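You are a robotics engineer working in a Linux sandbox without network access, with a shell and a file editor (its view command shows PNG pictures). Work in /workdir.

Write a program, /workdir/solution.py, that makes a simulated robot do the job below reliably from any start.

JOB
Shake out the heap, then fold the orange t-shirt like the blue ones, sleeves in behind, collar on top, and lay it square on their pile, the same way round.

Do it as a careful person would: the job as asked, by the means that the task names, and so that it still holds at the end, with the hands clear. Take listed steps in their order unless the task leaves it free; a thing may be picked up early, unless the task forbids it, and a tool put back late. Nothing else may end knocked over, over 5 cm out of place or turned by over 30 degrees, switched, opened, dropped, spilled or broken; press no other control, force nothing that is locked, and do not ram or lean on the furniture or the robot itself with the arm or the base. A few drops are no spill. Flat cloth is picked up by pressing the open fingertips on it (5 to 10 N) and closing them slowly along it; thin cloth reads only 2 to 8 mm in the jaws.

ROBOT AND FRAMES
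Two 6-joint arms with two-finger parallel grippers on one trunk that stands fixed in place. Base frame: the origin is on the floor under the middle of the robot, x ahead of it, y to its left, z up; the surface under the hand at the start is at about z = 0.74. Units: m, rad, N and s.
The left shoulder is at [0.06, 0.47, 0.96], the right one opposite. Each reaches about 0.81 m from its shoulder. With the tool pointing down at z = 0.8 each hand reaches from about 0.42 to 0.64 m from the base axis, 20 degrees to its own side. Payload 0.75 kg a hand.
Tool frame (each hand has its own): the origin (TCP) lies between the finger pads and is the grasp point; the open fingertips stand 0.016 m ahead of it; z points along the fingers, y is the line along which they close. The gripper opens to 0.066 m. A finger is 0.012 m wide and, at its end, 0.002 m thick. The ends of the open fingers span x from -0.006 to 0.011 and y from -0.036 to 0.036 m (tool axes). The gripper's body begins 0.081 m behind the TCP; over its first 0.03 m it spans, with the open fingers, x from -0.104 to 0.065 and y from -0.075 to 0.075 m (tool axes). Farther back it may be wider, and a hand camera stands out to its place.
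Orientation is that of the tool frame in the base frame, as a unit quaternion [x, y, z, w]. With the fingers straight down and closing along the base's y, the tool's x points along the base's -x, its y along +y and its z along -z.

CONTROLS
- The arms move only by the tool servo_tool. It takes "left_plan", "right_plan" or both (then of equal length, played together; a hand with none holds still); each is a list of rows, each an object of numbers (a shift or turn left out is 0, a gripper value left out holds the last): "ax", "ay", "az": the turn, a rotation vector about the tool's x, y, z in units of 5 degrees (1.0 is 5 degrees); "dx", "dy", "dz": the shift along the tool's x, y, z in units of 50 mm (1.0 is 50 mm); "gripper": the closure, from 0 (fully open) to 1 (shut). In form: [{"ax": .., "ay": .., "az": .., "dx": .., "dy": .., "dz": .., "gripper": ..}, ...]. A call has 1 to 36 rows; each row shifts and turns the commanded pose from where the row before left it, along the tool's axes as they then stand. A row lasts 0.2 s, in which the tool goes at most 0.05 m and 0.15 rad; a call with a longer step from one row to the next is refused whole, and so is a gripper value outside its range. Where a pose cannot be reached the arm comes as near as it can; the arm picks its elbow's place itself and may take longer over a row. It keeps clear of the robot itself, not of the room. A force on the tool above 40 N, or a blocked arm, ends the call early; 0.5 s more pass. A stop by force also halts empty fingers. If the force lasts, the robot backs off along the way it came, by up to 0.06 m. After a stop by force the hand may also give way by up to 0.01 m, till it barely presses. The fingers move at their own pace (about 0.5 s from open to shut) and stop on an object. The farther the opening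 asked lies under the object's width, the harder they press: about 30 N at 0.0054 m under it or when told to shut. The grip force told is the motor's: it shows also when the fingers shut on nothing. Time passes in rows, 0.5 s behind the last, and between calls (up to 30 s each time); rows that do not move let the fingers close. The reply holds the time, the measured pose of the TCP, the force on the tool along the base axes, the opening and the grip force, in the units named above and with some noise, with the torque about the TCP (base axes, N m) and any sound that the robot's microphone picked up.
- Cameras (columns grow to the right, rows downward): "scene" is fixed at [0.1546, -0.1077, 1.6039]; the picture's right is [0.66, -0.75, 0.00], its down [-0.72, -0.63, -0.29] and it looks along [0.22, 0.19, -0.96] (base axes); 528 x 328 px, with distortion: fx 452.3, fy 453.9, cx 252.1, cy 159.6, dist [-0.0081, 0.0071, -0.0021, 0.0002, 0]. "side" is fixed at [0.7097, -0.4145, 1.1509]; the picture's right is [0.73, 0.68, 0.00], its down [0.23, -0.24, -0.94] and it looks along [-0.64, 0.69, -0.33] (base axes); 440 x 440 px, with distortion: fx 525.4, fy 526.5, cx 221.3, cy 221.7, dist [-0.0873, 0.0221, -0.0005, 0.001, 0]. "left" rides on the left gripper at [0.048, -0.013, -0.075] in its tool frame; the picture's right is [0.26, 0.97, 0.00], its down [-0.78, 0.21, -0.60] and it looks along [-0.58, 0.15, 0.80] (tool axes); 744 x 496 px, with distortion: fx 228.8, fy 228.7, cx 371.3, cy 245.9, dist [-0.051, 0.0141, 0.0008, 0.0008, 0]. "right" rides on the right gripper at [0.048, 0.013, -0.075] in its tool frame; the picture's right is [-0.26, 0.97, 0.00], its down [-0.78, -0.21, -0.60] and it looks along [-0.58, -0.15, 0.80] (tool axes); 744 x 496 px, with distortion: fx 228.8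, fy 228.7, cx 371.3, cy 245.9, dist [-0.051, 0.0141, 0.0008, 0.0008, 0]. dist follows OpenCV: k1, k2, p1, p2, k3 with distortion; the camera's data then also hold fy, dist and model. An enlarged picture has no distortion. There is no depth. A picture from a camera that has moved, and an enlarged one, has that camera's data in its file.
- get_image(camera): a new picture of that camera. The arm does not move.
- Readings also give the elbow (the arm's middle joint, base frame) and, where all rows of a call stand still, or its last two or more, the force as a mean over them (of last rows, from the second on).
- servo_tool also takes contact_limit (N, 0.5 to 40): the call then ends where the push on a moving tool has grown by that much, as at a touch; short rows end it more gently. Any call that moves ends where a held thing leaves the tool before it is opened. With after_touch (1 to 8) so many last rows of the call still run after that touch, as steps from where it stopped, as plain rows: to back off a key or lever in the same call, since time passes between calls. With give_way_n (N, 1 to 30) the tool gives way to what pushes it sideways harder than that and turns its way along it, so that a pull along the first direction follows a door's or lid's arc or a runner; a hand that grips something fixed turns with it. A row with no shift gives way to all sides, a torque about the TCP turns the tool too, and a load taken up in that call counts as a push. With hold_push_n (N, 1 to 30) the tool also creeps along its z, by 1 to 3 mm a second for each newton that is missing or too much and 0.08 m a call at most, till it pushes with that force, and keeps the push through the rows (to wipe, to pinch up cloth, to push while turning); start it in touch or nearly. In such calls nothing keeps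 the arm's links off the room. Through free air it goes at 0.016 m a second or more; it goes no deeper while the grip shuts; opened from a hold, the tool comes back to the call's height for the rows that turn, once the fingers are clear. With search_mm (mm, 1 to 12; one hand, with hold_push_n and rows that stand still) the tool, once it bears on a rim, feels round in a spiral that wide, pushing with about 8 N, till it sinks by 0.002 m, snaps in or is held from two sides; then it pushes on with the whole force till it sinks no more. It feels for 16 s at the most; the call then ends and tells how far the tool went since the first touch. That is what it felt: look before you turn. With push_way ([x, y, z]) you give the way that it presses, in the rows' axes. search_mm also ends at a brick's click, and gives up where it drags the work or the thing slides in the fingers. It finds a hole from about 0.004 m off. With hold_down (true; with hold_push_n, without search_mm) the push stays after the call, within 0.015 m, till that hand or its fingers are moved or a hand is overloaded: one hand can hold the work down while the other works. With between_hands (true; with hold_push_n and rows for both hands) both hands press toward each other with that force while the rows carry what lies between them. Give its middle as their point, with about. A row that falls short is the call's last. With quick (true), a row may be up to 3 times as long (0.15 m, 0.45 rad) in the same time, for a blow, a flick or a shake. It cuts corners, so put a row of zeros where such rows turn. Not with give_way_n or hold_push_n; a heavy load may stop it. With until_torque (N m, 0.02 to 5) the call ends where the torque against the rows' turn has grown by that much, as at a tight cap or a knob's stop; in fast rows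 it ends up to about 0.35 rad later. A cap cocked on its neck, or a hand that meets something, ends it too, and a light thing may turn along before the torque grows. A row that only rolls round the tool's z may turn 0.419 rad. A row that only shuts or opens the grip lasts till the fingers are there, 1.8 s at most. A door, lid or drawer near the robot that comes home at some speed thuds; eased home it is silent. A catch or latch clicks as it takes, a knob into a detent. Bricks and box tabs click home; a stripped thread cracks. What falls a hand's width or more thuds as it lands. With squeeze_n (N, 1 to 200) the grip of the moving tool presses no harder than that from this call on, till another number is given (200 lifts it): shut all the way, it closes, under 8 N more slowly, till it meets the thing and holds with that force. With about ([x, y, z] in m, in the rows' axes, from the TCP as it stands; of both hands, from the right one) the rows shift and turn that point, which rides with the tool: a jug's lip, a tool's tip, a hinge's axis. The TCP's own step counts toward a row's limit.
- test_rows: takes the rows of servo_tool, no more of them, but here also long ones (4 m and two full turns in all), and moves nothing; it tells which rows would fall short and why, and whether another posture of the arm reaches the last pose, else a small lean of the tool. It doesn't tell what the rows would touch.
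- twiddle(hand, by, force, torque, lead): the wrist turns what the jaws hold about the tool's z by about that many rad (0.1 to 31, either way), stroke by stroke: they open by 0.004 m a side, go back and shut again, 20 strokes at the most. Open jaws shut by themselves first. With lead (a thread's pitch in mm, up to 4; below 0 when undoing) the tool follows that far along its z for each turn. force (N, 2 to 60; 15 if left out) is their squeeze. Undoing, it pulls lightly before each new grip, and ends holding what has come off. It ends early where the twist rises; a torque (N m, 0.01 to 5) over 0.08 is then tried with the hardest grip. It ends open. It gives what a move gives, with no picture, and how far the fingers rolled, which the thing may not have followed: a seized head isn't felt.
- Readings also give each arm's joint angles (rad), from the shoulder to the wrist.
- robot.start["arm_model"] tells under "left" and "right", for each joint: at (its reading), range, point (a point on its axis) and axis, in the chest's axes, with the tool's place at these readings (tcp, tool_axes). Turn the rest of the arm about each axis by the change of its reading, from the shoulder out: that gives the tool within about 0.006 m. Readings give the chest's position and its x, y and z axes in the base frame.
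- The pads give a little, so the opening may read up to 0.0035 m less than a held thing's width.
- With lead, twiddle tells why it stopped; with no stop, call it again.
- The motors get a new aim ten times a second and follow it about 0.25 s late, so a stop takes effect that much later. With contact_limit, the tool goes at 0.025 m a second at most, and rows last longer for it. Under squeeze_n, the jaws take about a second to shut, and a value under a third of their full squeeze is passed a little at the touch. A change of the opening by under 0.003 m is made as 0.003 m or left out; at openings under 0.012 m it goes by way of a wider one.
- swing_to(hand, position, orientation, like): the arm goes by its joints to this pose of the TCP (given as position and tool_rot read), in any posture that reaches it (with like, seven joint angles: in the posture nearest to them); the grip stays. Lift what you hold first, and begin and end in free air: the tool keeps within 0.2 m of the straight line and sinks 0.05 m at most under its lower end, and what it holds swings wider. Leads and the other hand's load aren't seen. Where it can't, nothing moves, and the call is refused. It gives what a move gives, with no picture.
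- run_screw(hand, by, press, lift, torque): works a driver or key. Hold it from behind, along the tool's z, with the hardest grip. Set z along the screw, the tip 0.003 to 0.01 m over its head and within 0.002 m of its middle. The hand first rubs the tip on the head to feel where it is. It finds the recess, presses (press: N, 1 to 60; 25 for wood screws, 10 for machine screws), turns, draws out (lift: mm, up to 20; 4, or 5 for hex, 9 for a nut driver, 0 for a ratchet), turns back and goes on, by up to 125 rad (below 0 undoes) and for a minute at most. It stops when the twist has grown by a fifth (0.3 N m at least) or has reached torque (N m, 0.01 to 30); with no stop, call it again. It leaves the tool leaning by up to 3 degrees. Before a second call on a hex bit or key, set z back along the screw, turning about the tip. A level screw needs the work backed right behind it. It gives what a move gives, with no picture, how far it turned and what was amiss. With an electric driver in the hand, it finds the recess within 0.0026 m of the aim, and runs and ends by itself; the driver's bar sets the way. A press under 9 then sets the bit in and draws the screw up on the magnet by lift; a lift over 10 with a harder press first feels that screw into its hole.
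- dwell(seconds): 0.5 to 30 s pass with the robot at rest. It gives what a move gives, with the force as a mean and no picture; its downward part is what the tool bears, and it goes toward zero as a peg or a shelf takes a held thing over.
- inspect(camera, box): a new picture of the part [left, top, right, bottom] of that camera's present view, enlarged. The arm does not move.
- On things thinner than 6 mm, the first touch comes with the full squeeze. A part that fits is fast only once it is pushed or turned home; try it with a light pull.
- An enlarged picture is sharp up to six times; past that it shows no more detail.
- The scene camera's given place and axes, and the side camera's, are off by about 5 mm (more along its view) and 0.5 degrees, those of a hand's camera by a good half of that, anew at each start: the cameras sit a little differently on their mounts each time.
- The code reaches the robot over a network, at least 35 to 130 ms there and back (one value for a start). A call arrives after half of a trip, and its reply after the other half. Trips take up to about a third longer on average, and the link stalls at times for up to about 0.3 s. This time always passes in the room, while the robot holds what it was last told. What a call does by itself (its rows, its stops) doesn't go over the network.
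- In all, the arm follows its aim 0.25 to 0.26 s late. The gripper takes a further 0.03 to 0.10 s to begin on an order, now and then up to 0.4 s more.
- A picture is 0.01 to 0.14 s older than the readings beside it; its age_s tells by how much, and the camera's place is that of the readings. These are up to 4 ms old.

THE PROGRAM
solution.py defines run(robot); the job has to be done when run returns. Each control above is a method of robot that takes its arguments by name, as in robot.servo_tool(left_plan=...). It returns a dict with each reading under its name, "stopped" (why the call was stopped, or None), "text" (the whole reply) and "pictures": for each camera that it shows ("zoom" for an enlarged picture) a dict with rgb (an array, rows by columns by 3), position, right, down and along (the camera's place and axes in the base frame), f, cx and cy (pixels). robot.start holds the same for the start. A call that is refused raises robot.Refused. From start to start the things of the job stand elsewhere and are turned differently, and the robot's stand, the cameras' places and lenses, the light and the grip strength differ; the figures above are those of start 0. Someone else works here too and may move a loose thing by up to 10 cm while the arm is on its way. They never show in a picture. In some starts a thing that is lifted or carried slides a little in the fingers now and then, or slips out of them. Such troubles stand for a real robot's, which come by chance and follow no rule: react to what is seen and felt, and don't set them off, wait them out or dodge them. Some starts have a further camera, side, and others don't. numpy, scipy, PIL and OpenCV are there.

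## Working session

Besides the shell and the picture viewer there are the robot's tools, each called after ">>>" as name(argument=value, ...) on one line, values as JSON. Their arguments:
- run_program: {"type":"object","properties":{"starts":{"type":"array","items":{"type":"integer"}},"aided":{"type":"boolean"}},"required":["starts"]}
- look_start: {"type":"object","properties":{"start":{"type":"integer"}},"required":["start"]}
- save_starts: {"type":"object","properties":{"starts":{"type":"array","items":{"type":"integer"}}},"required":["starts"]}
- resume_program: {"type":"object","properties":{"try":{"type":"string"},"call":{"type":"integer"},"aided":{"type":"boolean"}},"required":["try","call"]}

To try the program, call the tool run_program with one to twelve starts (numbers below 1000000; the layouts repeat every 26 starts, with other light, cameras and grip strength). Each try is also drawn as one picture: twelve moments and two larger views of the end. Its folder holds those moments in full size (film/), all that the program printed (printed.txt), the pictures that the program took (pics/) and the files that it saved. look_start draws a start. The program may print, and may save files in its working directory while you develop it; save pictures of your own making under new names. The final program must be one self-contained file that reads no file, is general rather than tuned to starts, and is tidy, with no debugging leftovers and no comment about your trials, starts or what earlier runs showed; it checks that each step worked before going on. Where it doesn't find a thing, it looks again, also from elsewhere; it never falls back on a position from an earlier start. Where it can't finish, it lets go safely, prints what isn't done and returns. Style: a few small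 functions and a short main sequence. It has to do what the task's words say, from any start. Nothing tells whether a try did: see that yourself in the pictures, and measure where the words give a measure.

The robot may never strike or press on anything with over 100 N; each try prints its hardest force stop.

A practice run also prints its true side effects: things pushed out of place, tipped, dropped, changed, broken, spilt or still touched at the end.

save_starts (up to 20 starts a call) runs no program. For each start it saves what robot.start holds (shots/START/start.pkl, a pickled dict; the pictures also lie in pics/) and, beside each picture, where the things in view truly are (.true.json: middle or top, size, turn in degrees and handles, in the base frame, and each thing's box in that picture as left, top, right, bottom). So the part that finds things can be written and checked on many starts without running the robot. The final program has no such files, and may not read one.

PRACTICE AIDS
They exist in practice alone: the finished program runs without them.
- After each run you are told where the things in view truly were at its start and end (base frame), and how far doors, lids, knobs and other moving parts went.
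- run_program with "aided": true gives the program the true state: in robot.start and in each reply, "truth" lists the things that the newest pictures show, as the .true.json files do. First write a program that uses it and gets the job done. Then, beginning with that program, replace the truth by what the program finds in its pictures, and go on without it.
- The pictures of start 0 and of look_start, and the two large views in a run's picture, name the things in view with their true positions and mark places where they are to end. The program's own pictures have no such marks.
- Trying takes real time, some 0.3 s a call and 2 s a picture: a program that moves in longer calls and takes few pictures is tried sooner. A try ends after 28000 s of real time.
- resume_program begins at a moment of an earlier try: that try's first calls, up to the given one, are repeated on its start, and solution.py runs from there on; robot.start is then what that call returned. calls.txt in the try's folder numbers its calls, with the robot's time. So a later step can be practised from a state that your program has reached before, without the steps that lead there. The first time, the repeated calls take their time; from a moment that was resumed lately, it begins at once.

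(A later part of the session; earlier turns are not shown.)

>>> run_program(starts=[114,115,116,117,118,119,120,122,123,124,125,126])

```text
start 114: the program ran to its end; ended at 214 s after 165 calls; force stops 1, the hardest at 40 N; side effects: none; picture: runs/069_start114/film.png
truly, at the start (base frame, m): orange t-shirt middle [0.335, 0.108, 0.774], its own corners (two of the hem, then the upper outer ends) [[0.267, 0.12, 0.742], [0.322, 0.11, 0.741], [0.346, 0.011, 0.741], [0.291, 0.199, 0.745]], the middle of its top edge [0.425, 0.086, 0.742], 21% lying open; folded blue t-shirt middle [0.413, -0.408, 0.779], turned -89.0 degrees; folded blue t-shirt middle [0.423, -0.404, 0.758], turned -91.0 degrees; pile board middle [0.418, -0.403, 0.744], turned -90.0 degrees
truly, at the end (base frame, m): orange t-shirt middle [0.403, -0.415, 0.803], its own corners (two of the hem, then the upper outer ends) [[0.483, -0.377, 0.798], [0.479, -0.437, 0.799], [0.422, -0.443, 0.798], [0.372, -0.387, 0.799]], the middle of its top edge [0.526, -0.414, 0.786], 29% lying open; folded blue t-shirt middle [0.406, -0.418, 0.779], turned -93.0 degrees; folded blue t-shirt middle [0.421, -0.408, 0.758], turned -92.0 degrees; pile board middle [0.418, -0.403, 0.744], turned -90.0 degrees
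The shirt lies folded on the pile.

start 115: the program ran to its end; ended at 203 s after 155 calls; force stops 0; side effects: none; picture: runs/069_start115/film.png
truly, at the start (base frame, m): orange t-shirt middle [0.326, 0.001, 0.774], its own corners (two of the hem, then the upper outer ends) [[0.256, 0.001, 0.742], [0.313, 0.0, 0.741], [0.354, -0.092, 0.741], [0.265, 0.083, 0.745]], the middle of its top edge [0.418, -0.004, 0.742], 21% lying open
truly, at the end (base frame, m): orange t-shirt middle [0.414, -0.566, 0.802], its own corners (two of the hem, then the upper outer ends) [[0.498, -0.538, 0.799], [0.502, -0.577, 0.795], [0.448, -0.561, 0.797], [0.385, -0.565, 0.802]], the middle of its top edge [0.534, -0.565, 0.787], 28% lying open; folded blue t-shirt middle [0.412, -0.558, 0.779], turned -89.0 degrees; folded blue t-shirt middle [0.423, -0.554, 0.758], turned -91.0 degrees; pile board middle [0.418, -0.553, 0.744], turned -90.0 degrees
The shirt lies folded on the pile.

start 116: the program ran to its end; ended at 253 s after 193 calls; force stops 0; side effects: none; picture: runs/069_start116/film.png
truly, at the start (base frame, m): orange t-shirt middle [0.347, -0.174, 0.774], its own corners (two of the hem, then the upper outer ends) [[0.277, -0.174, 0.742], [0.334, -0.175, 0.741], [0.375, -0.268, 0.741], [0.287, -0.092, 0.745]], the middle of its top edge [0.439, -0.179, 0.742], 21% lying open; folded blue t-shirt middle [0.419, -0.616, 0.779], turned -89.0 degrees; folded blue t-shirt middle [0.429, -0.612, 0.758], turned -92.0 degrees; pile board middle [0.424, -0.612, 0.744], turned -90.0 degrees
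truly, at the end (base frame, m): orange t-shirt middle [0.402, -0.612, 0.803], its own corners (two of the hem, then the upper outer ends) [[0.487, -0.593, 0.801], [0.498, -0.652, 0.806], [0.447, -0.579, 0.808], [0.37, -0.596, 0.798]], the middle of its top edge [0.515, -0.619, 0.792], 27% lying open; folded blue t-shirt middle [0.419, -0.616, 0.779], turned -89.0 degrees
The shirt lies folded on the pile.

start 117: the program ran to its end; ended at 208 s after 153 calls; force stops 0; side effects: none; picture: runs/069_start117/film.png
truly, at the start (base frame, m): orange t-shirt middle [0.39, -0.108, 0.774], its own corners (two of the hem, then the upper outer ends) [[0.322, -0.118, 0.742], [0.377, -0.11, 0.741], [0.432, -0.196, 0.741], [0.319, -0.035, 0.745]], the middle of its top edge [0.482, -0.1, 0.742], 21% lying open
truly, at the end (base frame, m): orange t-shirt middle [0.435, -0.554, 0.805], its own corners (two of the hem, then the upper outer ends) [[0.5, -0.502, 0.798], [0.505, -0.581, 0.798], [0.439, -0.548, 0.811], [0.404, -0.511, 0.802]], the middle of its top edge [0.568, -0.565, 0.786], 28% lying open; folded blue t-shirt middle [0.446, -0.566, 0.779], turned -88.0 degrees; folded blue t-shirt middle [0.46, -0.559, 0.758], turned -91.0 degrees; pile board middle [0.456, -0.558, 0.744], turned -90.0 degrees
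The shirt lies folded on the pile.

start 118: the program ran to its end; ended at 206 s after 159 calls; force stops 0; side effects: none; picture: runs/069_start118/film.png
truly, at the start (base frame, m): orange t-shirt middle [0.398, 0.003, 0.774], its own corners (two of the hem, then the upper outer ends) [[0.328, -0.001, 0.742], [0.384, 0.001, 0.741], [0.43, -0.09, 0.741], [0.334, 0.082, 0.745]], the middle of its top edge [0.49, 0.001, 0.742], 21% lying open
truly, at the end (base frame, m): orange t-shirt middle [0.453, -0.455, 0.803], its own corners (two of the hem, then the upper outer ends) [[0.537, -0.411, 0.799], [0.54, -0.471, 0.797], [0.5, -0.436, 0.809], [0.431, -0.426, 0.806]], the middle of its top edge [0.566, -0.451, 0.791], 27% lying open; folded blue t-shirt middle [0.459, -0.46, 0.779], turned -89.0 degrees; folded blue t-shirt middle [0.472, -0.454, 0.758], turned -91.0 degrees; pile board middle [0.468, -0.453, 0.744], turned -90.0 degrees
The shirt lies folded on the pile.

start 119: the program ran to its end; ended at 209 s after 152 calls; force stops 0; side effects: none; picture: runs/069_start119/film.png
truly, at the start (base frame, m): orange t-shirt middle [0.447, 0.0, 0.774], its own corners (two of the hem, then the upper outer ends) [[0.377, 0.002, 0.742], [0.434, 0.0, 0.741], [0.473, -0.094, 0.741], [0.389, 0.083, 0.745]], the middle of its top edge [0.538, -0.008, 0.742], 21% lying open
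truly, at the end (base frame, m): orange t-shirt middle [0.499, -0.508, 0.801], its own corners (two of the hem, then the upper outer ends) [[0.588, -0.46, 0.798], [0.583, -0.543, 0.795], [0.505, -0.521, 0.794], [0.475, -0.495, 0.798]], the middle of its top edge [0.615, -0.52, 0.789], 30% lying open; folded blue t-shirt middle [0.5, -0.507, 0.779], turned -93.0 degrees; folded blue t-shirt middle [0.511, -0.506, 0.758], turned -96.0 degrees; pile board middle [0.507, -0.502, 0.744], turned -94.0 degrees
The shirt lies folded on the pile.

start 120: the program ran to its end; ended at 214 s after 155 calls; force stops 0; side effects: none; picture: runs/069_start120/film.png
truly, at the start (base frame, m): orange t-shirt middle [0.388, -0.018, 0.774], its own corners (two of the hem, then the upper outer ends) [[0.319, -0.027, 0.742], [0.375, -0.02, 0.741], [0.429, -0.107, 0.741], [0.318, 0.055, 0.745]], the middle of its top edge [0.48, -0.011, 0.742], 21% lying open; folded blue t-shirt middle [0.451, -0.463, 0.779], turned -90.0 degrees; folded blue t-shirt middle [0.461, -0.46, 0.758], turned -92.0 degrees; pile board middle [0.457, -0.458, 0.744], turned -91.0 degrees
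truly, at the end (base frame, m): orange t-shirt middle [0.445, -0.467, 0.803], its own corners (two of the hem, then the upper outer ends) [[0.537, -0.446, 0.799], [0.539, -0.474, 0.795], [0.49, -0.461, 0.806], [0.415, -0.479, 0.803]], the middle of its top edge [0.559, -0.454, 0.793], 26% lying open; folded blue t-shirt middle [0.451, -0.463, 0.779], turned -90.0 degrees; folded blue t-shirt middle [0.461, -0.46, 0.758], turned -92.0 degrees; pile board middle [0.457, -0.458, 0.744], turned -91.0 degrees
The shirt lies folded on the pile.

start 122: the program ran to its end; ended at 210 s after 153 calls; force stops 0; side effects: none; picture: runs/069_start122/film.png
truly, at the start (base frame, m): orange t-shirt middle [0.351, 0.042, 0.774], its own corners (two of the hem, then the upper outer ends) [[0.281, 0.043, 0.742], [0.338, 0.042, 0.741], [0.378, -0.052, 0.741], [0.292, 0.124, 0.745]], the middle of its top edge [0.443, 0.036, 0.742], 21% lying open
truly, at the end (base frame, m): orange t-shirt middle [0.404, -0.518, 0.805], its own corners (two of the hem, then the upper outer ends) [[0.509, -0.495, 0.8], [0.484, -0.592, 0.804], [0.4, -0.521, 0.794], [0.377, -0.504, 0.803]], the middle of its top edge [0.522, -0.526, 0.793], 27% lying open; folded blue t-shirt middle [0.408, -0.513, 0.779], turned -93.0 degrees; folded blue t-shirt middle [0.418, -0.513, 0.758], turned -95.0 degrees; pile board middle [0.413, -0.509, 0.744], turned -94.0 degrees
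The shirt lies folded on the pile.

start 123: the program ran to its end; ended at 428 s after 297 calls; force stops 0; side effects: try tee is still touched; picture: runs/069_start123/film.png
truly, at the start (base frame, m): orange t-shirt middle [0.381, -0.089, 0.774], its own corners (two of the hem, then the upper outer ends) [[0.313, -0.076, 0.742], [0.368, -0.087, 0.741], [0.39, -0.187, 0.741], [0.339, 0.003, 0.745]], the middle of its top edge [0.47, -0.113, 0.742], 21% lying open
truly, at the end (base frame, m): orange t-shirt middle [0.729, -0.275, 0.754], its own corners (two of the hem, then the upper outer ends) [[0.817, -0.237, 0.751], [0.806, -0.305, 0.75], [0.74, -0.279, 0.745], [0.697, -0.208, 0.749]], the middle of its top edge [0.846, -0.261, 0.742], 26% lying open; folded blue t-shirt middle [0.473, -0.504, 0.758], turned -91.0 degrees; pile board middle [0.468, -0.503, 0.744], turned -90.0 degrees; folded blue t-shirt middle [0.463, -0.508, 0.779], turned -89.0 degrees
While spreading it and folding its first side in: the shirt has not fallen open.
While spreading it and folding its first side in: the shirt has not fallen open.

start 124: the program ran to its end; ended at 223 s after 155 calls; force stops 0; side effects: none; picture: runs/069_start124/film.png
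truly, at the start (base frame, m): orange t-shirt middle [0.39, -0.036, 0.774], its own corners (two of the hem, then the upper outer ends) [[0.321, -0.026, 0.742], [0.377, -0.035, 0.741], [0.405, -0.133, 0.741], [0.342, 0.054, 0.745]], the middle of its top edge [0.48, -0.054, 0.742], 21% lying open
truly, at the end (base frame, m): orange t-shirt middle [0.45, -0.564, 0.803], its own corners (two of the hem, then the upper outer ends) [[0.543, -0.553, 0.799], [0.534, -0.584, 0.795], [0.511, -0.592, 0.809], [0.424, -0.568, 0.802]], the middle of its top edge [0.557, -0.557, 0.795], 27% lying open; folded blue t-shirt middle [0.463, -0.558, 0.779], turned -89.0 degrees; folded blue t-shirt middle [0.473, -0.554, 0.758], turned -91.0 degrees
The shirt lies folded on the pile.

start 125: the program ran to its end; ended at 230 s after 154 calls; force stops 0; side effects: none; picture: runs/069_start125/film.png
truly, at the start (base frame, m): orange t-shirt middle [0.389, -0.037, 0.774], its own corners (two of the hem, then the upper outer ends) [[0.32, -0.046, 0.742], [0.376, -0.039, 0.741], [0.429, -0.127, 0.741], [0.32, 0.037, 0.745]], the middle of its top edge [0.481, -0.031, 0.742], 21% lying open; folded blue t-shirt middle [0.463, -0.558, 0.779], turned -89.0 degrees
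truly, at the end (base frame, m): orange t-shirt middle [0.457, -0.554, 0.804], its own corners (two of the hem, then the upper outer ends) [[0.545, -0.515, 0.802], [0.534, -0.561, 0.797], [0.514, -0.547, 0.812], [0.428, -0.569, 0.798]], the middle of its top edge [0.565, -0.538, 0.792], 25% lying open; folded blue t-shirt middle [0.463, -0.558, 0.779], turned -89.0 degrees; folded blue t-shirt middle [0.473, -0.554, 0.758], turned -91.0 degrees; pile board middle [0.468, -0.553, 0.744], turned -90.0 degrees
The shirt lies folded on the pile.

start 126: the program ran to its end; ended at 226 s after 165 calls; force stops 0; side effects: none; picture: runs/069_start126/film.png
truly, at the start (base frame, m): orange t-shirt middle [0.399, -0.031, 0.774], its own corners (two of the hem, then the upper outer ends) [[0.329, -0.034, 0.742], [0.385, -0.033, 0.741], [0.43, -0.124, 0.741], [0.336, 0.048, 0.745]], the middle of its top edge [0.491, -0.034, 0.742], 21% lying open
truly, at the end (base frame, m): orange t-shirt middle [0.44, -0.448, 0.802], its own corners (two of the hem, then the upper outer ends) [[0.523, -0.407, 0.799], [0.522, -0.47, 0.798], [0.494, -0.447, 0.812], [0.428, -0.464, 0.797]], the middle of its top edge [0.557, -0.442, 0.791], 29% lying open; folded blue t-shirt middle [0.453, -0.459, 0.779], turned -93.0 degrees; folded blue t-shirt middle [0.463, -0.459, 0.758], turned -95.0 degrees; pile board middle [0.459, -0.455, 0.744], turned -94.0 degrees
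The shirt lies folded on the pile.
```

```bash
cd /workdir; ./sum 069 'STEP clear|TROUBLE|!!|^END|^nudge|GUARD|^flank|^hem [0-9]|^packet|^fits|^short|^order|^diagonal|^spread|^first|^drift' | cut -c1-130 | uniq | head -220; ./snaps 069 end,packet:0 330
```

```text
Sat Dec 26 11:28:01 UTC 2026
== /workdir/runs/069_start114
STEP clear_pile 2 t=2
order ['left', 'right', 'left'] [0. 1.]
diagonal 0.514
flank 0.98 1.0 43 [0.123 0.033]
52 [pinch<take_flank] t=72.2 !! stopped in row 4 (left hand): the force on the tool passed its limit at 40 N (the readings are fro
TROUBLE stopped in row 4 (left hand): the force on the tool passed its limit at 40 N (the readings are from after the stop); the c
flank 0.97 1.0 44 [0.352 0.052]
spread [ 0.466 -0.241] 104 0.79 False seen 0.81 ext 0.241
fits [1.   0.92 0.84] 0.004 [-0.085 -0.09 ] ext 0.233
drift [0.007 0.   ] [-0.3  0.9  3.3]
packet [0.532, -0.064, -4.694, 0.202, 0.226, 0.916]
packet [0.687, -0.183, -2.436, 0.201, 0.224, 0.911]
first 0.378 aside 0.060 askew -1.8 yaw -5.5
END [0.399, -0.419, 0.008, 0.195, 0.225, 0.916] off [0.006 0.007] turn 0.6 edges 0.007
== /workdir/runs/069_start115
STEP clear_pile 2 t=2
order ['left', 'right', 'left'] [0. 1.]
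diagonal 0.486
flank 0.92 1.0 48 [0.124 0.032]
spread [ 0.454 -0.229] 105 0.9 False seen 0.7 ext 0.241
fits [1.   0.98 0.9 ] 0.004 [-0.095 -0.088] ext 0.233
fits [1.   0.95 0.9 ] 0.004 [-0.096 -0.087] ext 0.234
drift [ 0.01  -0.007] [-0.6 -1.8  2.9]
packet [0.535, -0.057, -4.241, 0.194, 0.225, 0.865]
packet [0.689, -0.324, -1.265, 0.192, 0.222, 0.865]
first 0.377 aside 0.061 askew -2.4 yaw -4.9
END [0.414, -0.567, -0.543, 0.193, 0.225, 0.899] off [0.011 0.013] turn -1.7 edges 0.014
== /workdir/runs/069_start116
STEP clear_pile 2 t=2
order ['left', 'right', 'left'] [0. 1.]
diagonal 0.494
flank 0.66 1.0 58 [0.128 0.028]
spread [ 0.465 -0.234] 99 0.96 False seen 0.68 ext 0.243
fits [1. 1. 1.] 0.004 [-0.089 -0.082] ext 0.241
fits [1. 1. 1.] 0.004 [-0.088 -0.082] ext 0.241
drift [0.004 0.015] [-4.4 -2.8  0.3]
packet [0.573, -0.111, -6.375, 0.196, 0.232, 0.852]
packet [0.692, -0.387, -1.472, 0.195, 0.226, 0.857]
TROUBLE the cloth's edge is not where it was seen
drift [0.004 0.013] [-4.2 -2.2  0.2]
packet [0.693, -0.387, -2.004, 0.195, 0.228, 0.854]
packet [0.707, -0.382, -0.558, 0.193, 0.227, 0.859]
first 0.379 aside 0.039 askew -3.9 yaw -0.9
END [0.416, -0.625, 2.002, 0.196, 0.227, 0.858] off [-0.001 -0.004] turn -1.3 edges 0.011
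== /workdir/runs/069_start117
STEP clear_pile 2 t=2
order ['left', 'right', 'left'] [0. 1.]
diagonal 0.471
flank 0.9 1.0 40 [0.142 0.024]
spread [ 0.468 -0.217] 104 0.9 False seen 0.77 ext 0.237
fits [0.92 0.9  1.  ] 0.004 [-0.089 -0.063] ext 0.239
fits [0.92 0.85 1.  ] 0.004 [-0.09  -0.062] ext 0.238
drift [-0.  0.] [ 0.5 -1.4  0.5]
packet [0.555, -0.07, -1.428, 0.184, 0.227, 0.892]
packet [0.746, -0.337, -2.079, 0.181, 0.228, 0.888]
first 0.377 aside 0.037 askew -2.3 yaw -2.2
END [0.446, -0.555, 6.506, 0.192, 0.241, 0.846] off [-0.006  0.002] turn 6.3 edges 0.011
== /workdir/runs/069_start118
STEP clear_pile 2 t=2
order ['left', 'right', 'left'] [0. 1.]
diagonal 0.505
flank 0.98 0.95 48 [0.126 0.027]
spread [ 0.447 -0.224] 105 0.86 False seen 0.42 ext 0.159
fits [1. 1. 1.] 0.005 [-0.075 -0.086] ext 0.243
fits [1. 1. 1.] 0.004 [-0.075 -0.086] ext 0.242
drift [-0. -0.] [1.1 1.2 0.4]
packet [0.553, -0.052, 2.666, 0.198, 0.223, 0.873]
packet [0.748, -0.22, -0.887, 0.195, 0.225, 0.867]
first 0.367 aside 0.049 askew -2.4 yaw -3.8
END [0.462, -0.458, 6.111, 0.198, 0.228, 0.86] off [-0.    -0.001] turn 4.6 edges 0.006
== /workdir/runs/069_start119
STEP clear_pile 2 t=2
order ['left', 'right', 'left'] [0. 1.]
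diagonal 0.472
flank 0.94 1.0 51 [0.118 0.027]
spread [ 0.514 -0.232] 105 0.9 False seen 0.77 ext 0.231
fits [1.   0.95 0.84] 0.005 [-0.087 -0.095] ext 0.227
drift [0.008 0.002] [-0.9 -1.4  2.5]
packet [0.555, -0.026, 3.108, 0.209, 0.225, 0.884]
packet [0.758, -0.276, -7.189, 0.209, 0.222, 0.877]
first 0.351 aside 0.084 askew -6.2 yaw -4.7
END [0.499, -0.514, -1.041, 0.207, 0.224, 0.902] off [0.003 0.008] turn -0.1 edges 0.013
== /workdir/runs/069_start120
STEP clear_pile 2 t=2
order ['left', 'right', 'left'] [0. 1.]
diagonal 0.507
flank 0.94 1.0 47 [0.134 0.016]
spread [ 0.468 -0.21 ] 109 0.93 False seen 0.84 ext 0.252
fits [1.   0.92 0.96] 0.005 [-0.093 -0.103] ext 0.236
fits [1.   0.92 0.96] 0.005 [-0.093 -0.103] ext 0.237
drift [-0.002 -0.   ] [ 0.9 -0.3 -0. ]
packet [0.564, -0.036, -2.355, 0.191, 0.225, 0.867]
packet [0.75, -0.239, -2.196, 0.19, 0.227, 0.856]
first 0.372 aside 0.035 askew -2.3 yaw -2.1
END [0.455, -0.468, -1.423, 0.194, 0.225, 0.865] off [0.006 0.005] turn -1.5 edges 0.009
== /workdir/runs/069_start122
STEP clear_pile 2 t=2
order ['left', 'right', 'left'] [0. 1.]
diagonal 0.451
flank 0.76 1.0 40 [0.141 0.062]
spread [ 0.392 -0.255] 95 0.71 False seen 0.79 ext 0.242
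fits [1.   0.98 0.98] 0.005 [-0.072 -0.085] ext 0.242
fits [1.   0.98 0.98] 0.005 [-0.071 -0.085] ext 0.242
drift [-0.006 -0.008] [3.9 1.3 0.2]
packet [0.545, -0.033, -6.423, 0.197, 0.208, 0.89]
packet [0.721, -0.302, -4.186, 0.195, 0.213, 0.872]
first 0.382 aside 0.031 askew -0.4 yaw -3.4
END [0.411, -0.519, -4.512, 0.198, 0.222, 0.874] off [0.011 0.006] turn -0.7 edges 0.016
== /workdir/runs/069_start123
STEP clear_pile 2 t=2
order ['left', 'right', 'left'] [0. 1.]
diagonal 0.43
flank 0.75 1.0 28 [0.13  0.171]
TROUBLE the shirt has not fallen open
STEP clear_pile 50 t=75
hem 0.73 93 [ 0.5  -0.14]
order ['left', 'right', 'left'] [0.89 0.45]
short
69 [hang_out<take_far_corners] t=106.3 !! left hand out of reach, approached as far as the arm can
TROUBLE left hand out of reach, approached as far as the arm can
order ['left', 'right', 'left'] [0. 1.]
diagonal 0.447
flank 0.8 0.68 29 [0.15  0.179]
TROUBLE the shirt has not fallen open
STEP clear_pile 124 t=191
hem 0.8 86 [ 0.46 -0.14]
order ['left', 'right', 'left'] [0.89 0.45]
diagonal 0.4
flank 0.79 0.68 91 [-0.021  0.049]
TROUBLE the right hand has not got the hem's corner
flank 0.9 0.68 99 [ 0.075 -0.146]
spread [ 0.473 -0.24 ] 102 0.88 True seen 0.71 ext 0.232
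TROUBLE the shirt does not lie flat on its face
flank 0.86 0.58 101 [-0.056 -0.107]
spread [ 0.436 -0.252] 98 0.83 False seen 0.72 ext 0.217
fits [1.   0.98 0.84] 0.005 [-0.092 -0.084] ext 0.215
fits [1.   0.98 0.84] 0.005 [-0.092 -0.084] ext 0.217
drift [ 0.01  -0.005] [0.4 2.7 3.5]
packet [0.537, -0.063, -6.091, 0.192, 0.227, 0.891]
packet [0.733, -0.273, -0.911, 0.187, 0.225, 0.886]
first 0.378 aside 0.054 askew -1.8 yaw -4.7
GUARD
== /workdir/runs/069_start124
STEP clear_pile 2 t=2
order ['left', 'right', 'left'] [0. 1.]
diagonal 0.501
flank 0.96 1.0 42 [0.119 0.033]
spread [ 0.452 -0.242] 101 0.93 False seen 0.78 ext 0.246
fits [1.   1.   0.96] 0.005 [-0.086 -0.094] ext 0.241
fits [1.   1.   0.96] 0.005 [-0.087 -0.093] ext 0.239
drift [-0.005 -0.002] [2.  2.8 0.5]
packet [0.556, -0.026, -7.186, 0.196, 0.213, 0.86]
packet [0.757, -0.326, -0.855, 0.195, 0.216, 0.848]
first 0.381 aside 0.033 askew -1.6 yaw -2.4
END [0.458, -0.559, 2.719, 0.193, 0.226, 0.841] off [ 0.005 -0.002] turn 2.0 edges 0.008
== /workdir/runs/069_start125
STEP clear_pile 2 t=2
order ['left', 'right', 'left'] [0. 1.]
diagonal 0.499
flank 0.98 1.0 50 [0.127 0.022]
spread [ 0.475 -0.223] 105 0.92 False seen 0.74 ext 0.238
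fits [1.   0.95 0.98] 0.005 [-0.088 -0.09 ] ext 0.237
fits [1.   0.95 0.98] 0.005 [-0.089 -0.089] ext 0.237
drift [0.007 0.005] [-1.1  0.4  0.5]
packet [0.559, -0.031, 5.905, 0.187, 0.219, 0.856]
packet [0.74, -0.325, -1.441, 0.184, 0.215, 0.86]
first 0.366 aside 0.047 askew -3.0 yaw -2.8
END [0.458, -0.558, 5.003, 0.186, 0.221, 0.876] off [0.001 0.004] turn 3.4 edges 0.004
== /workdir/runs/069_start126
STEP clear_pile 2 t=2
order ['left', 'right', 'left'] [0. 1.]
diagonal 0.491
flank 0.94 1.0 48 [0.131 0.017]
spread [ 0.456 -0.234] 100 0.89 False seen 0.76 ext 0.233
fits [1.   0.98 0.9 ] 0.003 [-0.09 -0.09] ext 0.229
drift [0.    0.023] [-4.6 -0.1 -0.2]
packet [0.561, -0.081, -5.607, 0.2, 0.229, 0.879]
packet [0.748, -0.246, -3.422, 0.199, 0.229, 0.87]
first 0.364 aside 0.038 askew -3.2 yaw -1.6
END [0.443, -0.454, 3.113, 0.202, 0.229, 0.869] off [-0.014 -0.01 ] turn 3.4 edges 0.019
nudge yaw -3.1 [0.1   0.075] [0.019 0.005]
END [0.453, -0.46, -1.019, 0.21, 0.233, 0.864] off [-0.008  0.   ] turn -0.8 edges 0.019
```

View /workdir/t.png

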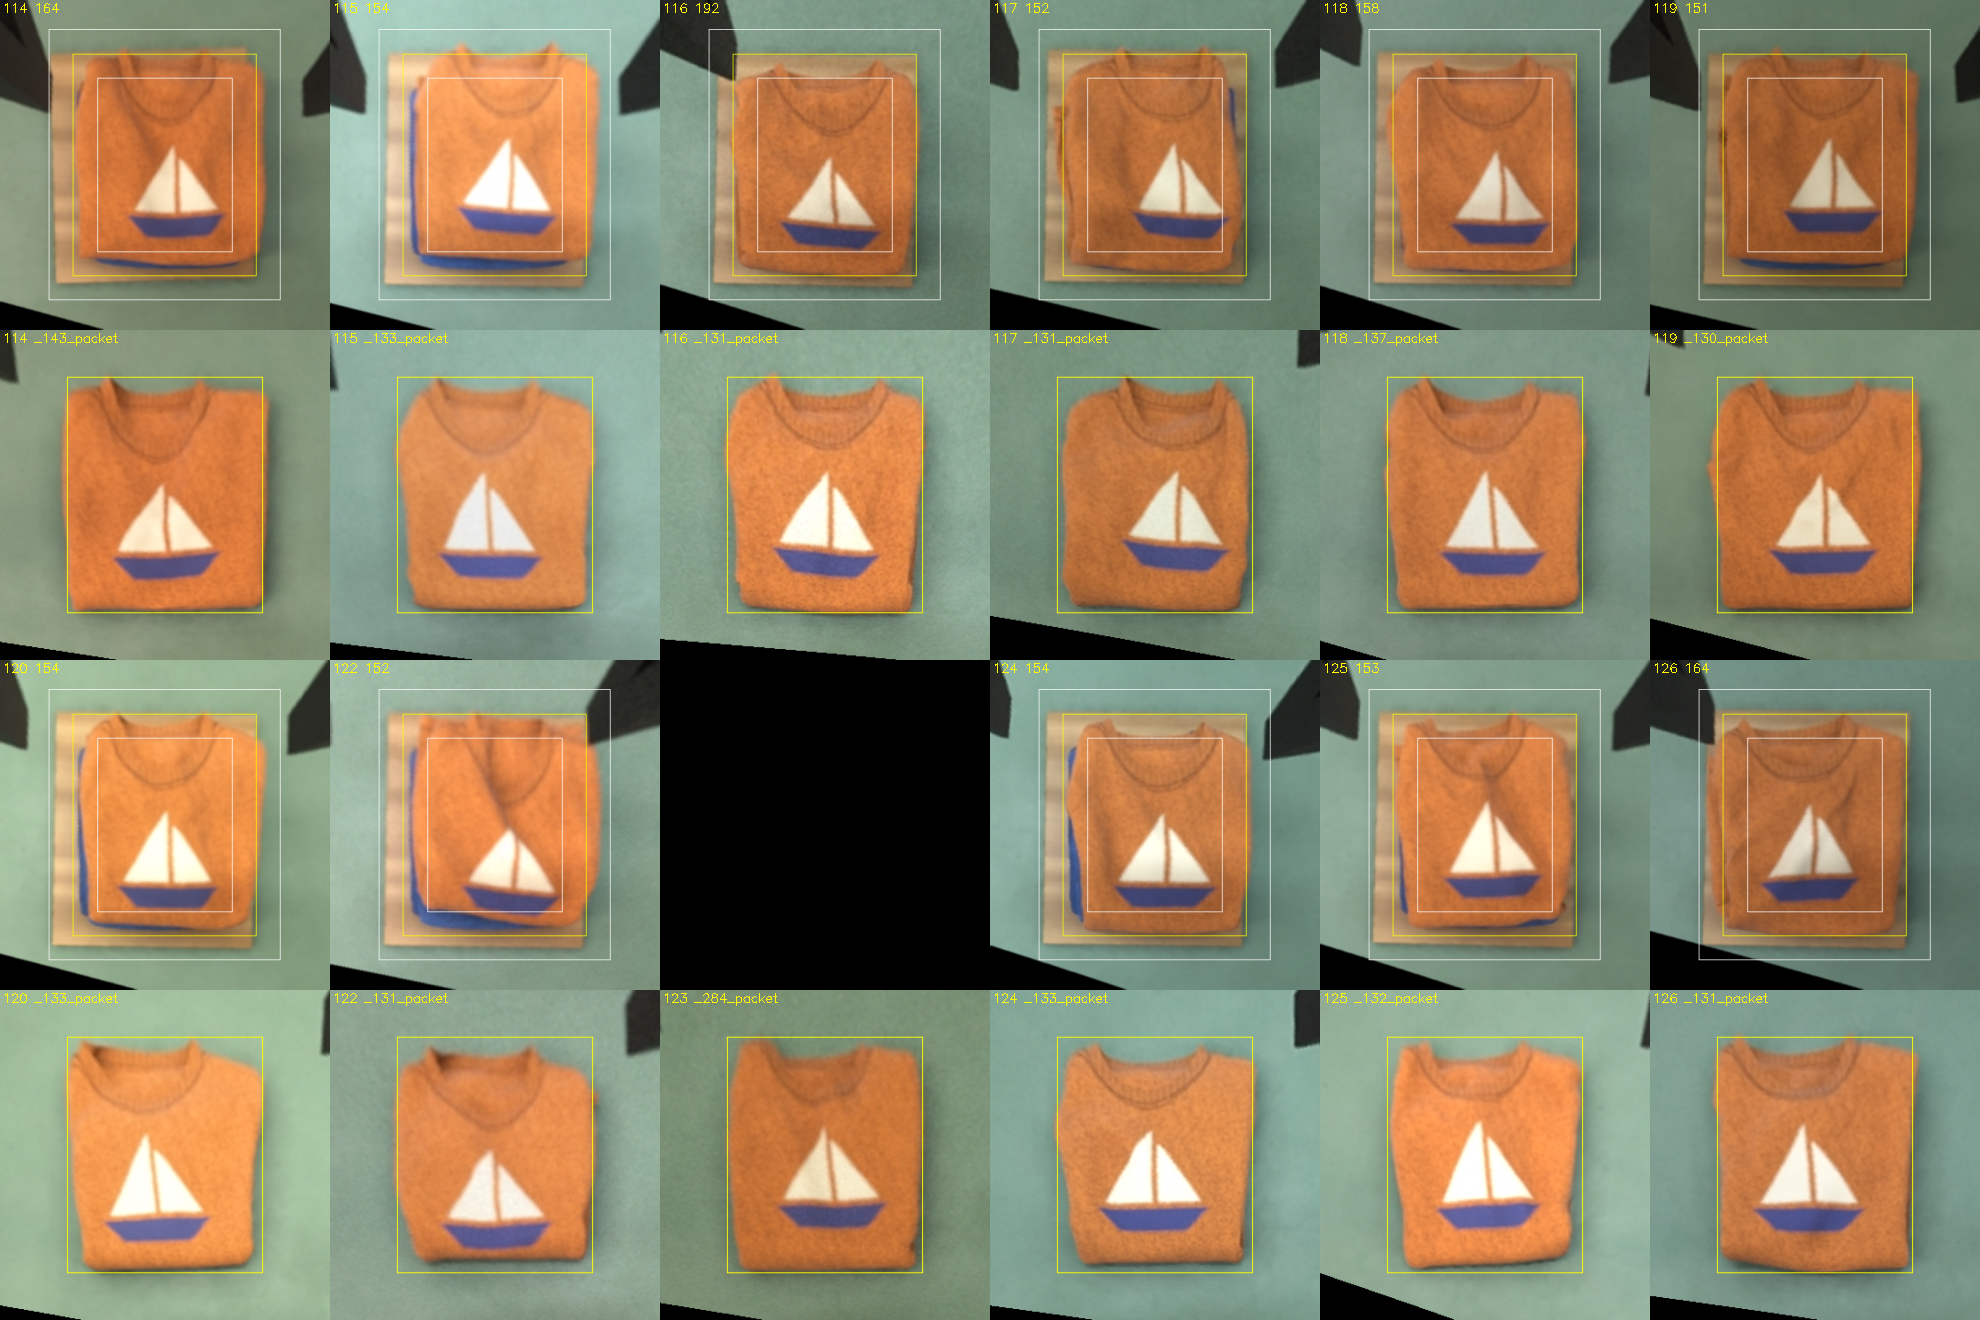

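```bash
cd /workdir; grep -vE '^ *(survey|board|bulge)' runs/069_start123/log.txt | sed -n '1,95p' | cut -c1-190; ./sc 069 123 0 6 330; cp t.png t1.png; ./sc 069 123 6 6 330; python3 - <<'E'
import cv2,numpy as np
a=cv2.imread('/workdir/t1.png'); b=cv2.imread('/workdir/t.png'); f=cv2.imread('/workdir/runs/069_start122/film.png'); print(f.shape)
f=cv2.resize(f,(a.shape[1],int(f.shape[0]*a.shape[1]/f.shape[1])))
cv2.imwrite('/workdir/t.png',np.vstack([a,b,f]))
E
```

```text
1 [retire<survey] t=1.8 l:[0.44, 0.365, 1.149] e=[0, 5, -1] o=65.9 F=[-8.8, 0.7, -5.3] r:[0.438, -0.365, 1.148] e=[-2, -5, -2] o=65.9 F=[-8.3, 0.4, -5.2] 
STEP clear_pile 2 t=2
STEP shake_out 2 t=2
order ['left', 'right', 'left'] [0. 1.]
5 [pinch<take_tip] t=4.3 l:[0.331, 0.01, 0.889] e=[-2, -1, 3] o=40.0 F=[-7.0, 9.9, -0.6] 
6 [pinch<take_tip] t=5.5 l:[0.334, 0.004, 0.808] e=[2, -7, 7] o=40.0 F=[1.1, -1.2, 2.6] 
  edge shift left 2 0 spot [0.332 0.025] lean 0 off 0
8 [pinch<take_tip] t=7.2 l:[0.333, 0.011, 0.761] e=[2, -9, 16] o=40.0 F=[-1.4, 1.0, 10.7] 
9 [pinch<take_tip] t=8.8 l:[0.334, 0.01, 0.762] e=[3, -10, 12] o=2.2 F=[2.2, -5.7, 6.9] 
10 [rise<hang_out] t=10.0 l:[0.328, 0.023, 0.839] e=[-3, 3, -10] o=2.2 F=[-0.2, -1.7, -5.3] 
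11 [hang_out<take_far_corners] t=13.1 l:[0.382, 0.033, 1.359] e=[-3, 3, -1] o=1.9 F=[-7.1, 8.4, -11.3] 
12 [shake<hang_out] t=16.5 l:[0.384, 0.031, 1.36] e=[-1, 1, 0] o=1.9 F=[-7.2, 8.8, -13.1] 
13 [hang_out<take_far_corners] t=21.3 l:[0.51, 0.258, 0.978] e=[-5, -2, -2] o=1.9 F=[-8.1, 1.6, -1.8] 
16 [pinch<take_tip] t=23.6 r:[0.357, -0.045, 0.888] e=[-2, -3, 2] o=40.0 F=[-6.4, -10.0, -0.9] 
17 [pinch<take_tip] t=24.8 r:[0.36, -0.04, 0.808] e=[1, 3, 7] o=40.0 F=[-0.5, 1.1, 2.5] 
  edge shift right -2 0 spot [ 0.353 -0.055] lean 0 off 0
19 [pinch<take_tip] t=26.4 r:[0.362, -0.037, 0.763] e=[3, 7, 18] o=39.6 F=[-5.8, -7.4, 15.1] 
20 [pinch<take_tip] t=28.0 r:[0.362, -0.036, 0.763] e=[4, 8, 11] o=3.3 F=[-0.9, -0.5, 7.1] 
21 [let_go<take_far_corners] t=29.0 l:[0.512, 0.258, 0.979] e=[-3, -2, -1] o=32.9 F=[-2.1, 0.4, 0.9] 
22 [let_go<take_far_corners] t=30.2 l:[0.496, 0.282, 1.047] e=[-3, -2, -11] o=32.9 F=[0.9, 0.0, -4.7] 
23 [retire<take_far_corners] t=31.9 l:[0.438, 0.36, 1.151] e=[-3, 0, 1] o=65.9 F=[-9.1, 0.3, -5.7] 
24 [rise<hang_out] t=33.1 r:[0.356, -0.046, 0.841] e=[-2, -2, -10] o=3.3 F=[0.1, 2.1, -5.1] 
25 [hang_out<take_far_corners] t=36.8 r:[0.382, -0.033, 1.359] e=[-3, -3, -1] o=3.3 F=[-7.0, -8.6, -11.5] 
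26 [shake<hang_out] t=40.1 r:[0.384, -0.034, 1.366] e=[-1, -4, 6] o=3.3 F=[-6.3, -8.6, -12.6] 
27 [hang_out<take_far_corners] t=44.9 r:[0.51, -0.261, 0.979] e=[-5, -1, -1] o=3.3 F=[-7.9, -1.2, -1.9] 
30 [pinch<take_tip] t=47.1 l:[0.34, -0.023, 0.888] e=[-1, -1, 2] o=40.0 F=[-7.0, 11.9, -1.3] 
31 [pinch<take_tip] t=48.4 l:[0.341, -0.028, 0.81] e=[0, -5, 9] o=40.0 F=[0.4, -1.3, 3.8] 
  edge shift left 1 0 spot [ 0.335 -0.01 ] lean 0 off 0
33 [pinch<take_tip] t=50.0 l:[0.342, -0.024, 0.759] e=[1, -8, 16] o=39.6 F=[-4.4, 7.8, 11.1] 
34 [pinch<take_tip] t=51.6 l:[0.343, -0.025, 0.759] e=[2, -8, 11] o=4.1 F=[-1.5, 2.6, 8.3] 
35 [rise<take_far_corners] t=52.8 l:[0.338, -0.015, 0.834] e=[-2, 2, -14] o=3.7 F=[0.3, -1.5, -3.5] 
36 [shake_out<persist] t=55.9 l:[0.501, 0.26, 1.168] e=[1, -2, -12] o=3.7 F=[6.3, -2.5, 0.5] r:[0.502, -0.07, 1.171] e=[2, 1, -9] o=3.3 F=[11.8, 10.2, 7.1] 
37 [stretch<shake_out] t=56.8 l:[0.502, 0.272, 1.172] e=[2, -3, -8] o=3.7 F=[14.4, -7.1, 8.8] r:[0.502, -0.083, 1.172] e=[2, 2, -8] o=3.3 F=[12.7, 11.3, 9.2] 
38 [stretch<shake_out] t=57.6 l:[0.503, 0.286, 1.172] e=[3, -2, -8] o=3.7 F=[13.7, -4.9, 8.5] r:[0.501, -0.095, 1.172] e=[1, 3, -8] o=3.3 F=[11.9, 10.2, 6.9] 
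39 [stretch<shake_out] t=58.5 l:[0.503, 0.296, 1.172] e=[3, -5, -8] o=3.7 F=[13.5, -6.5, 9.1] r:[0.5, -0.107, 1.171] e=[0, 4, -9] o=3.3 F=[11.5, 9.9, 7.0] 
40 [stretch<shake_out] t=59.3 l:[0.502, 0.307, 1.172] e=[2, -7, -8] o=3.7 F=[12.9, -7.5, 8.2] r:[0.498, -0.117, 1.171] e=[-2, 7, -9] o=3.3 F=[10.2, 12.0, 6.5] 
41 [stretch<shake_out] t=60.1 l:[0.5, 0.315, 1.172] e=[0, -12, -8] o=3.7 F=[13.1, -7.8, 7.8] r:[0.495, -0.125, 1.17] e=[-5, 12, -10] o=3.3 F=[10.8, 11.8, 5.3] 
diagonal 0.43
42 [shake_out<persist] t=65.4 l:[0.306, 0.304, 0.784] e=[1, -6, 4] o=3.7 F=[2.9, -3.0, 0.3] r:[0.305, -0.115, 0.781] e=[0, 6, 1] o=3.3 F=[4.2, 8.6, -1.7] 
43 [let_go<shake_out] t=66.9 l:[0.305, 0.306, 0.783] e=[0, -4, 3] o=45.9 F=[2.3, -0.5, 0.1] 
44 [let_go<shake_out] t=68.1 l:[0.3, 0.31, 0.866] e=[-6, 0, -4] o=45.9 F=[-0.6, -0.8, -5.0] 
STEP lay_flat 44 t=68
45 [retire<survey] t=69.8 l:[0.436, 0.364, 1.147] e=[-5, 4, -3] o=65.9 F=[-7.9, -0.8, -4.6] 
flank 0.75 1.0 28 [0.13  0.171]
  NO: the shirt has not fallen open
TROUBLE the shirt has not fallen open
48 [let_go<release] t=71.6 r:[0.305, -0.118, 0.779] e=[0, 2, -1] o=65.9 F=[2.8, 5.2, -1.2] 
49 [let_go<release] t=72.8 r:[0.304, -0.12, 0.862] e=[-1, 0, -8] o=65.9 F=[-0.5, 2.1, -4.9] 
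50 [retire<release] t=74.8 r:[0.438, -0.361, 1.148] e=[-2, -1, -2] o=65.9 F=[-7.1, -0.4, -5.3] 
STEP clear_pile 50 t=75
STEP shake_out 50 t=75
hem 0.73 93 [ 0.5  -0.14]
order ['left', 'right', 'left'] [0.89 0.45]
57 [pinch<take_tip] t=78.6 l:[0.474, 0.071, 0.89] e=[0, -5, 4] o=40.0 F=[-12.5, 12.2, -1.2] 
58 [pinch<take_tip] t=79.8 l:[0.476, 0.07, 0.809] e=[1, -6, 8] o=40.0 F=[0.1, -1.9, 2.4] 
  edge shift left 4 -7 spot [0.488 0.083] lean 0 off 0
60 [pinch<take_tip] t=81.4 l:[0.482, 0.071, 0.76] e=[1, -7, 16] o=40.0 F=[-8.0, 6.3, 11.7] 
61 [pinch<take_tip] t=83.0 l:[0.481, 0.068, 0.76] e=[0, -10, 11] o=4.8 F=[0.5, -1.5, 8.6] 
62 [rise<hang_out] t=84.2 l:[0.477, 0.074, 0.834] e=[-4, -4, -15] o=4.1 F=[0.5, -1.2, -3.7] 
63 [hang_out<take_far_corners] t=87.4 l:[0.385, 0.032, 1.36] e=[0, 2, 0] o=4.1 F=[-5.4, 7.7, -9.6] 
64 [shake<hang_out] t=90.9 l:[0.384, 0.034, 1.366] e=[-1, 4, 6] o=4.1 F=[-7.2, 8.3, -12.2] 
65 [hang_out<take_far_corners] t=95.7 l:[0.511, 0.257, 0.979] e=[-4, -3, -1] o=4.1 F=[-7.9, 2.1, -0.7] 
short
67 [hang_out<take_far_corners] t=98.8 l:[0.385, 0.032, 1.36] e=[0, 2, 0] o=3.7 F=[-6.1, 8.4, -10.3] 
68 [shake<hang_out] t=102.2 l:[0.385, 0.033, 1.365] e=[0, 3, 5] o=3.7 F=[-6.7, 9.9, -13.7] 
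69 [hang_out<take_far_corners] t=106.3 l:[0.385, 0.004, 0.959] e=[-95, -186, 79] o=3.7 F=[5.0, -7.4, -1.5] !! left hand out of reach, approached as far as the arm can
TROUBLE left hand out of reach, approached as far as the arm can
70 [release<let_go_safely] t=113.0 l:[0.422, 0.119, 0.852] e=[7, -1, 12] o=2.6 F=[0.8, 0.6, 2.6] 
71 [let_go<release] t=114.2 l:[0.421, 0.12, 0.85] e=[6, 0, 10] o=65.9 F=[-2.8, 3.3, 1.6] 
72 [let_go<release] t=115.5 l:[0.418, 0.123, 0.924] e=[3, 3, -6] o=65.9 F=[1.4, 0.0, -4.5] 
73 [retire<release] t=117.3 l:[0.44, 0.374, 1.147] e=[0, 14, -3] o=65.9 F=[-5.8, -0.9, -3.4] 
STEP shake_out 73 t=117
order ['left', 'right', 'left'] [0. 1.]
76 [pinch<take_tip] t=119.2 l:[0.418, 0.222, 0.893] e=[3, 6, 7] o=39.6 F=[-7.5, 5.9, 0.8] 
77 [pinch<take_tip] t=120.4 l:[0.424, 0.215, 0.811] e=[9, -1, 10] o=39.6 F=[1.0, -0.2, 2.6] 
  edge shift left 0 -1 spot [0.415 0.23 ] lean 0 off 0
79 [pinch<take_tip] t=122.0 l:[0.417, 0.213, 0.758] e=[10, -4, 16] o=39.6 F=[-2.5, 4.1, 14.1] 
80 [pinch<take_tip] t=123.7 l:[0.415, 0.209, 0.759] e=[8, -8, 11] o=7.4 F=[0.0, -0.5, 6.1] 
81 [rise<hang_out] t=124.9 l:[0.405, 0.217, 0.843] e=[-2, 0, -5] o=3.3 F=[-0.1, -0.1, -4.2] 
82 [hang_out<take_far_corners] t=128.4 l:[0.388, 0.045, 1.366] e=[3, 15, 6] o=3.3 F=[-6.9, 9.0, -12.3] 
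83 [shake<hang_out] t=131.6 l:[0.389, 0.04, 1.366] e=[4, 10, 6] o=3.3 F=[-6.6, 9.7, -12.3] 
84 [hang_out<take_far_corners] t=136.6 l:[0.514, 0.262, 0.984] e=[-1, 3, 4] o=3.3 F=[-7.9, 0.4, -1.1] 
87 [pinch<take_tip] t=138.9 r:[0.312, 0.056, 0.892] e=[-2, 1, 6] o=40.0 F=[-7.1, -14.2, -1.0] 
88 [pinch<take_tip] t=140.1 r:[0.314, 0.059, 0.809] e=[0, 4, 8] o=40.0 F=[0.1, 1.0, 2.2] 
  edge shift right -4 -11 spot [0.308 0.042] lean 0 off 0
90 [pinch<take_tip] t=141.7 r:[0.313, 0.067, 0.765] e=[7, 7, 21] o=39.6 F=[-3.8, -11.4, 14.2] 
91 [pinch<take_tip] t=143.3 r:[0.314, 0.067, 0.765] e=[8, 8, 16] o=3.7 F=[4.8, 9.0, 8.4] 
92 [let_go<take_far_corners] t=144.3 l:[0.517, 0.263, 0.984] e=[2, 3, 5] o=33.3 F=[0.1, 0.4, 0.7] 
93 [let_go<take_far_corners] t=145.5 l:[0.5, 0.289, 1.051] e=[2, 5, -7] o=33.3 F=[0.0, -0.4, -5.2] 
94 [retire<take_far_corners] t=147.2 l:[0.442, 0.366, 1.148] e=[2, 6, -2] o=65.9 F=[-8.2, 0.2, -4.6] 
95 [rise<hang_out] t=148.4 r:[0.309, 0.057, 0.834] e=[3, -3, -16] o=3.7 F=[0.4, 0.8, -4.2] 
96 [hang_out<take_far_corners] t=152.2 r:[0.386, -0.033, 1.36] e=[1, -3, 0] o=3.3 F=[-6.2, -8.8, -11.3] 
97 [shake<hang_out] t=155.4 r:[0.385, -0.032, 1.356] e=[0, -2, -4] o=3.3 F=[-5.0, -9.7, -12.0] 
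98 [hang_out<take_far_corners] t=160.3 r:[0.511, -0.26, 0.98] e=[-4, 1, 1] o=3.3 F=[-7.6, -1.7, -1.1] 
101 [pinch<take_tip] t=162.4 l:[0.504, 0.002, 0.882] e=[0, 4, 10] o=40.0 F=[-7.9, 7.9, 0.2] 
(1000, 1280, 3)
```

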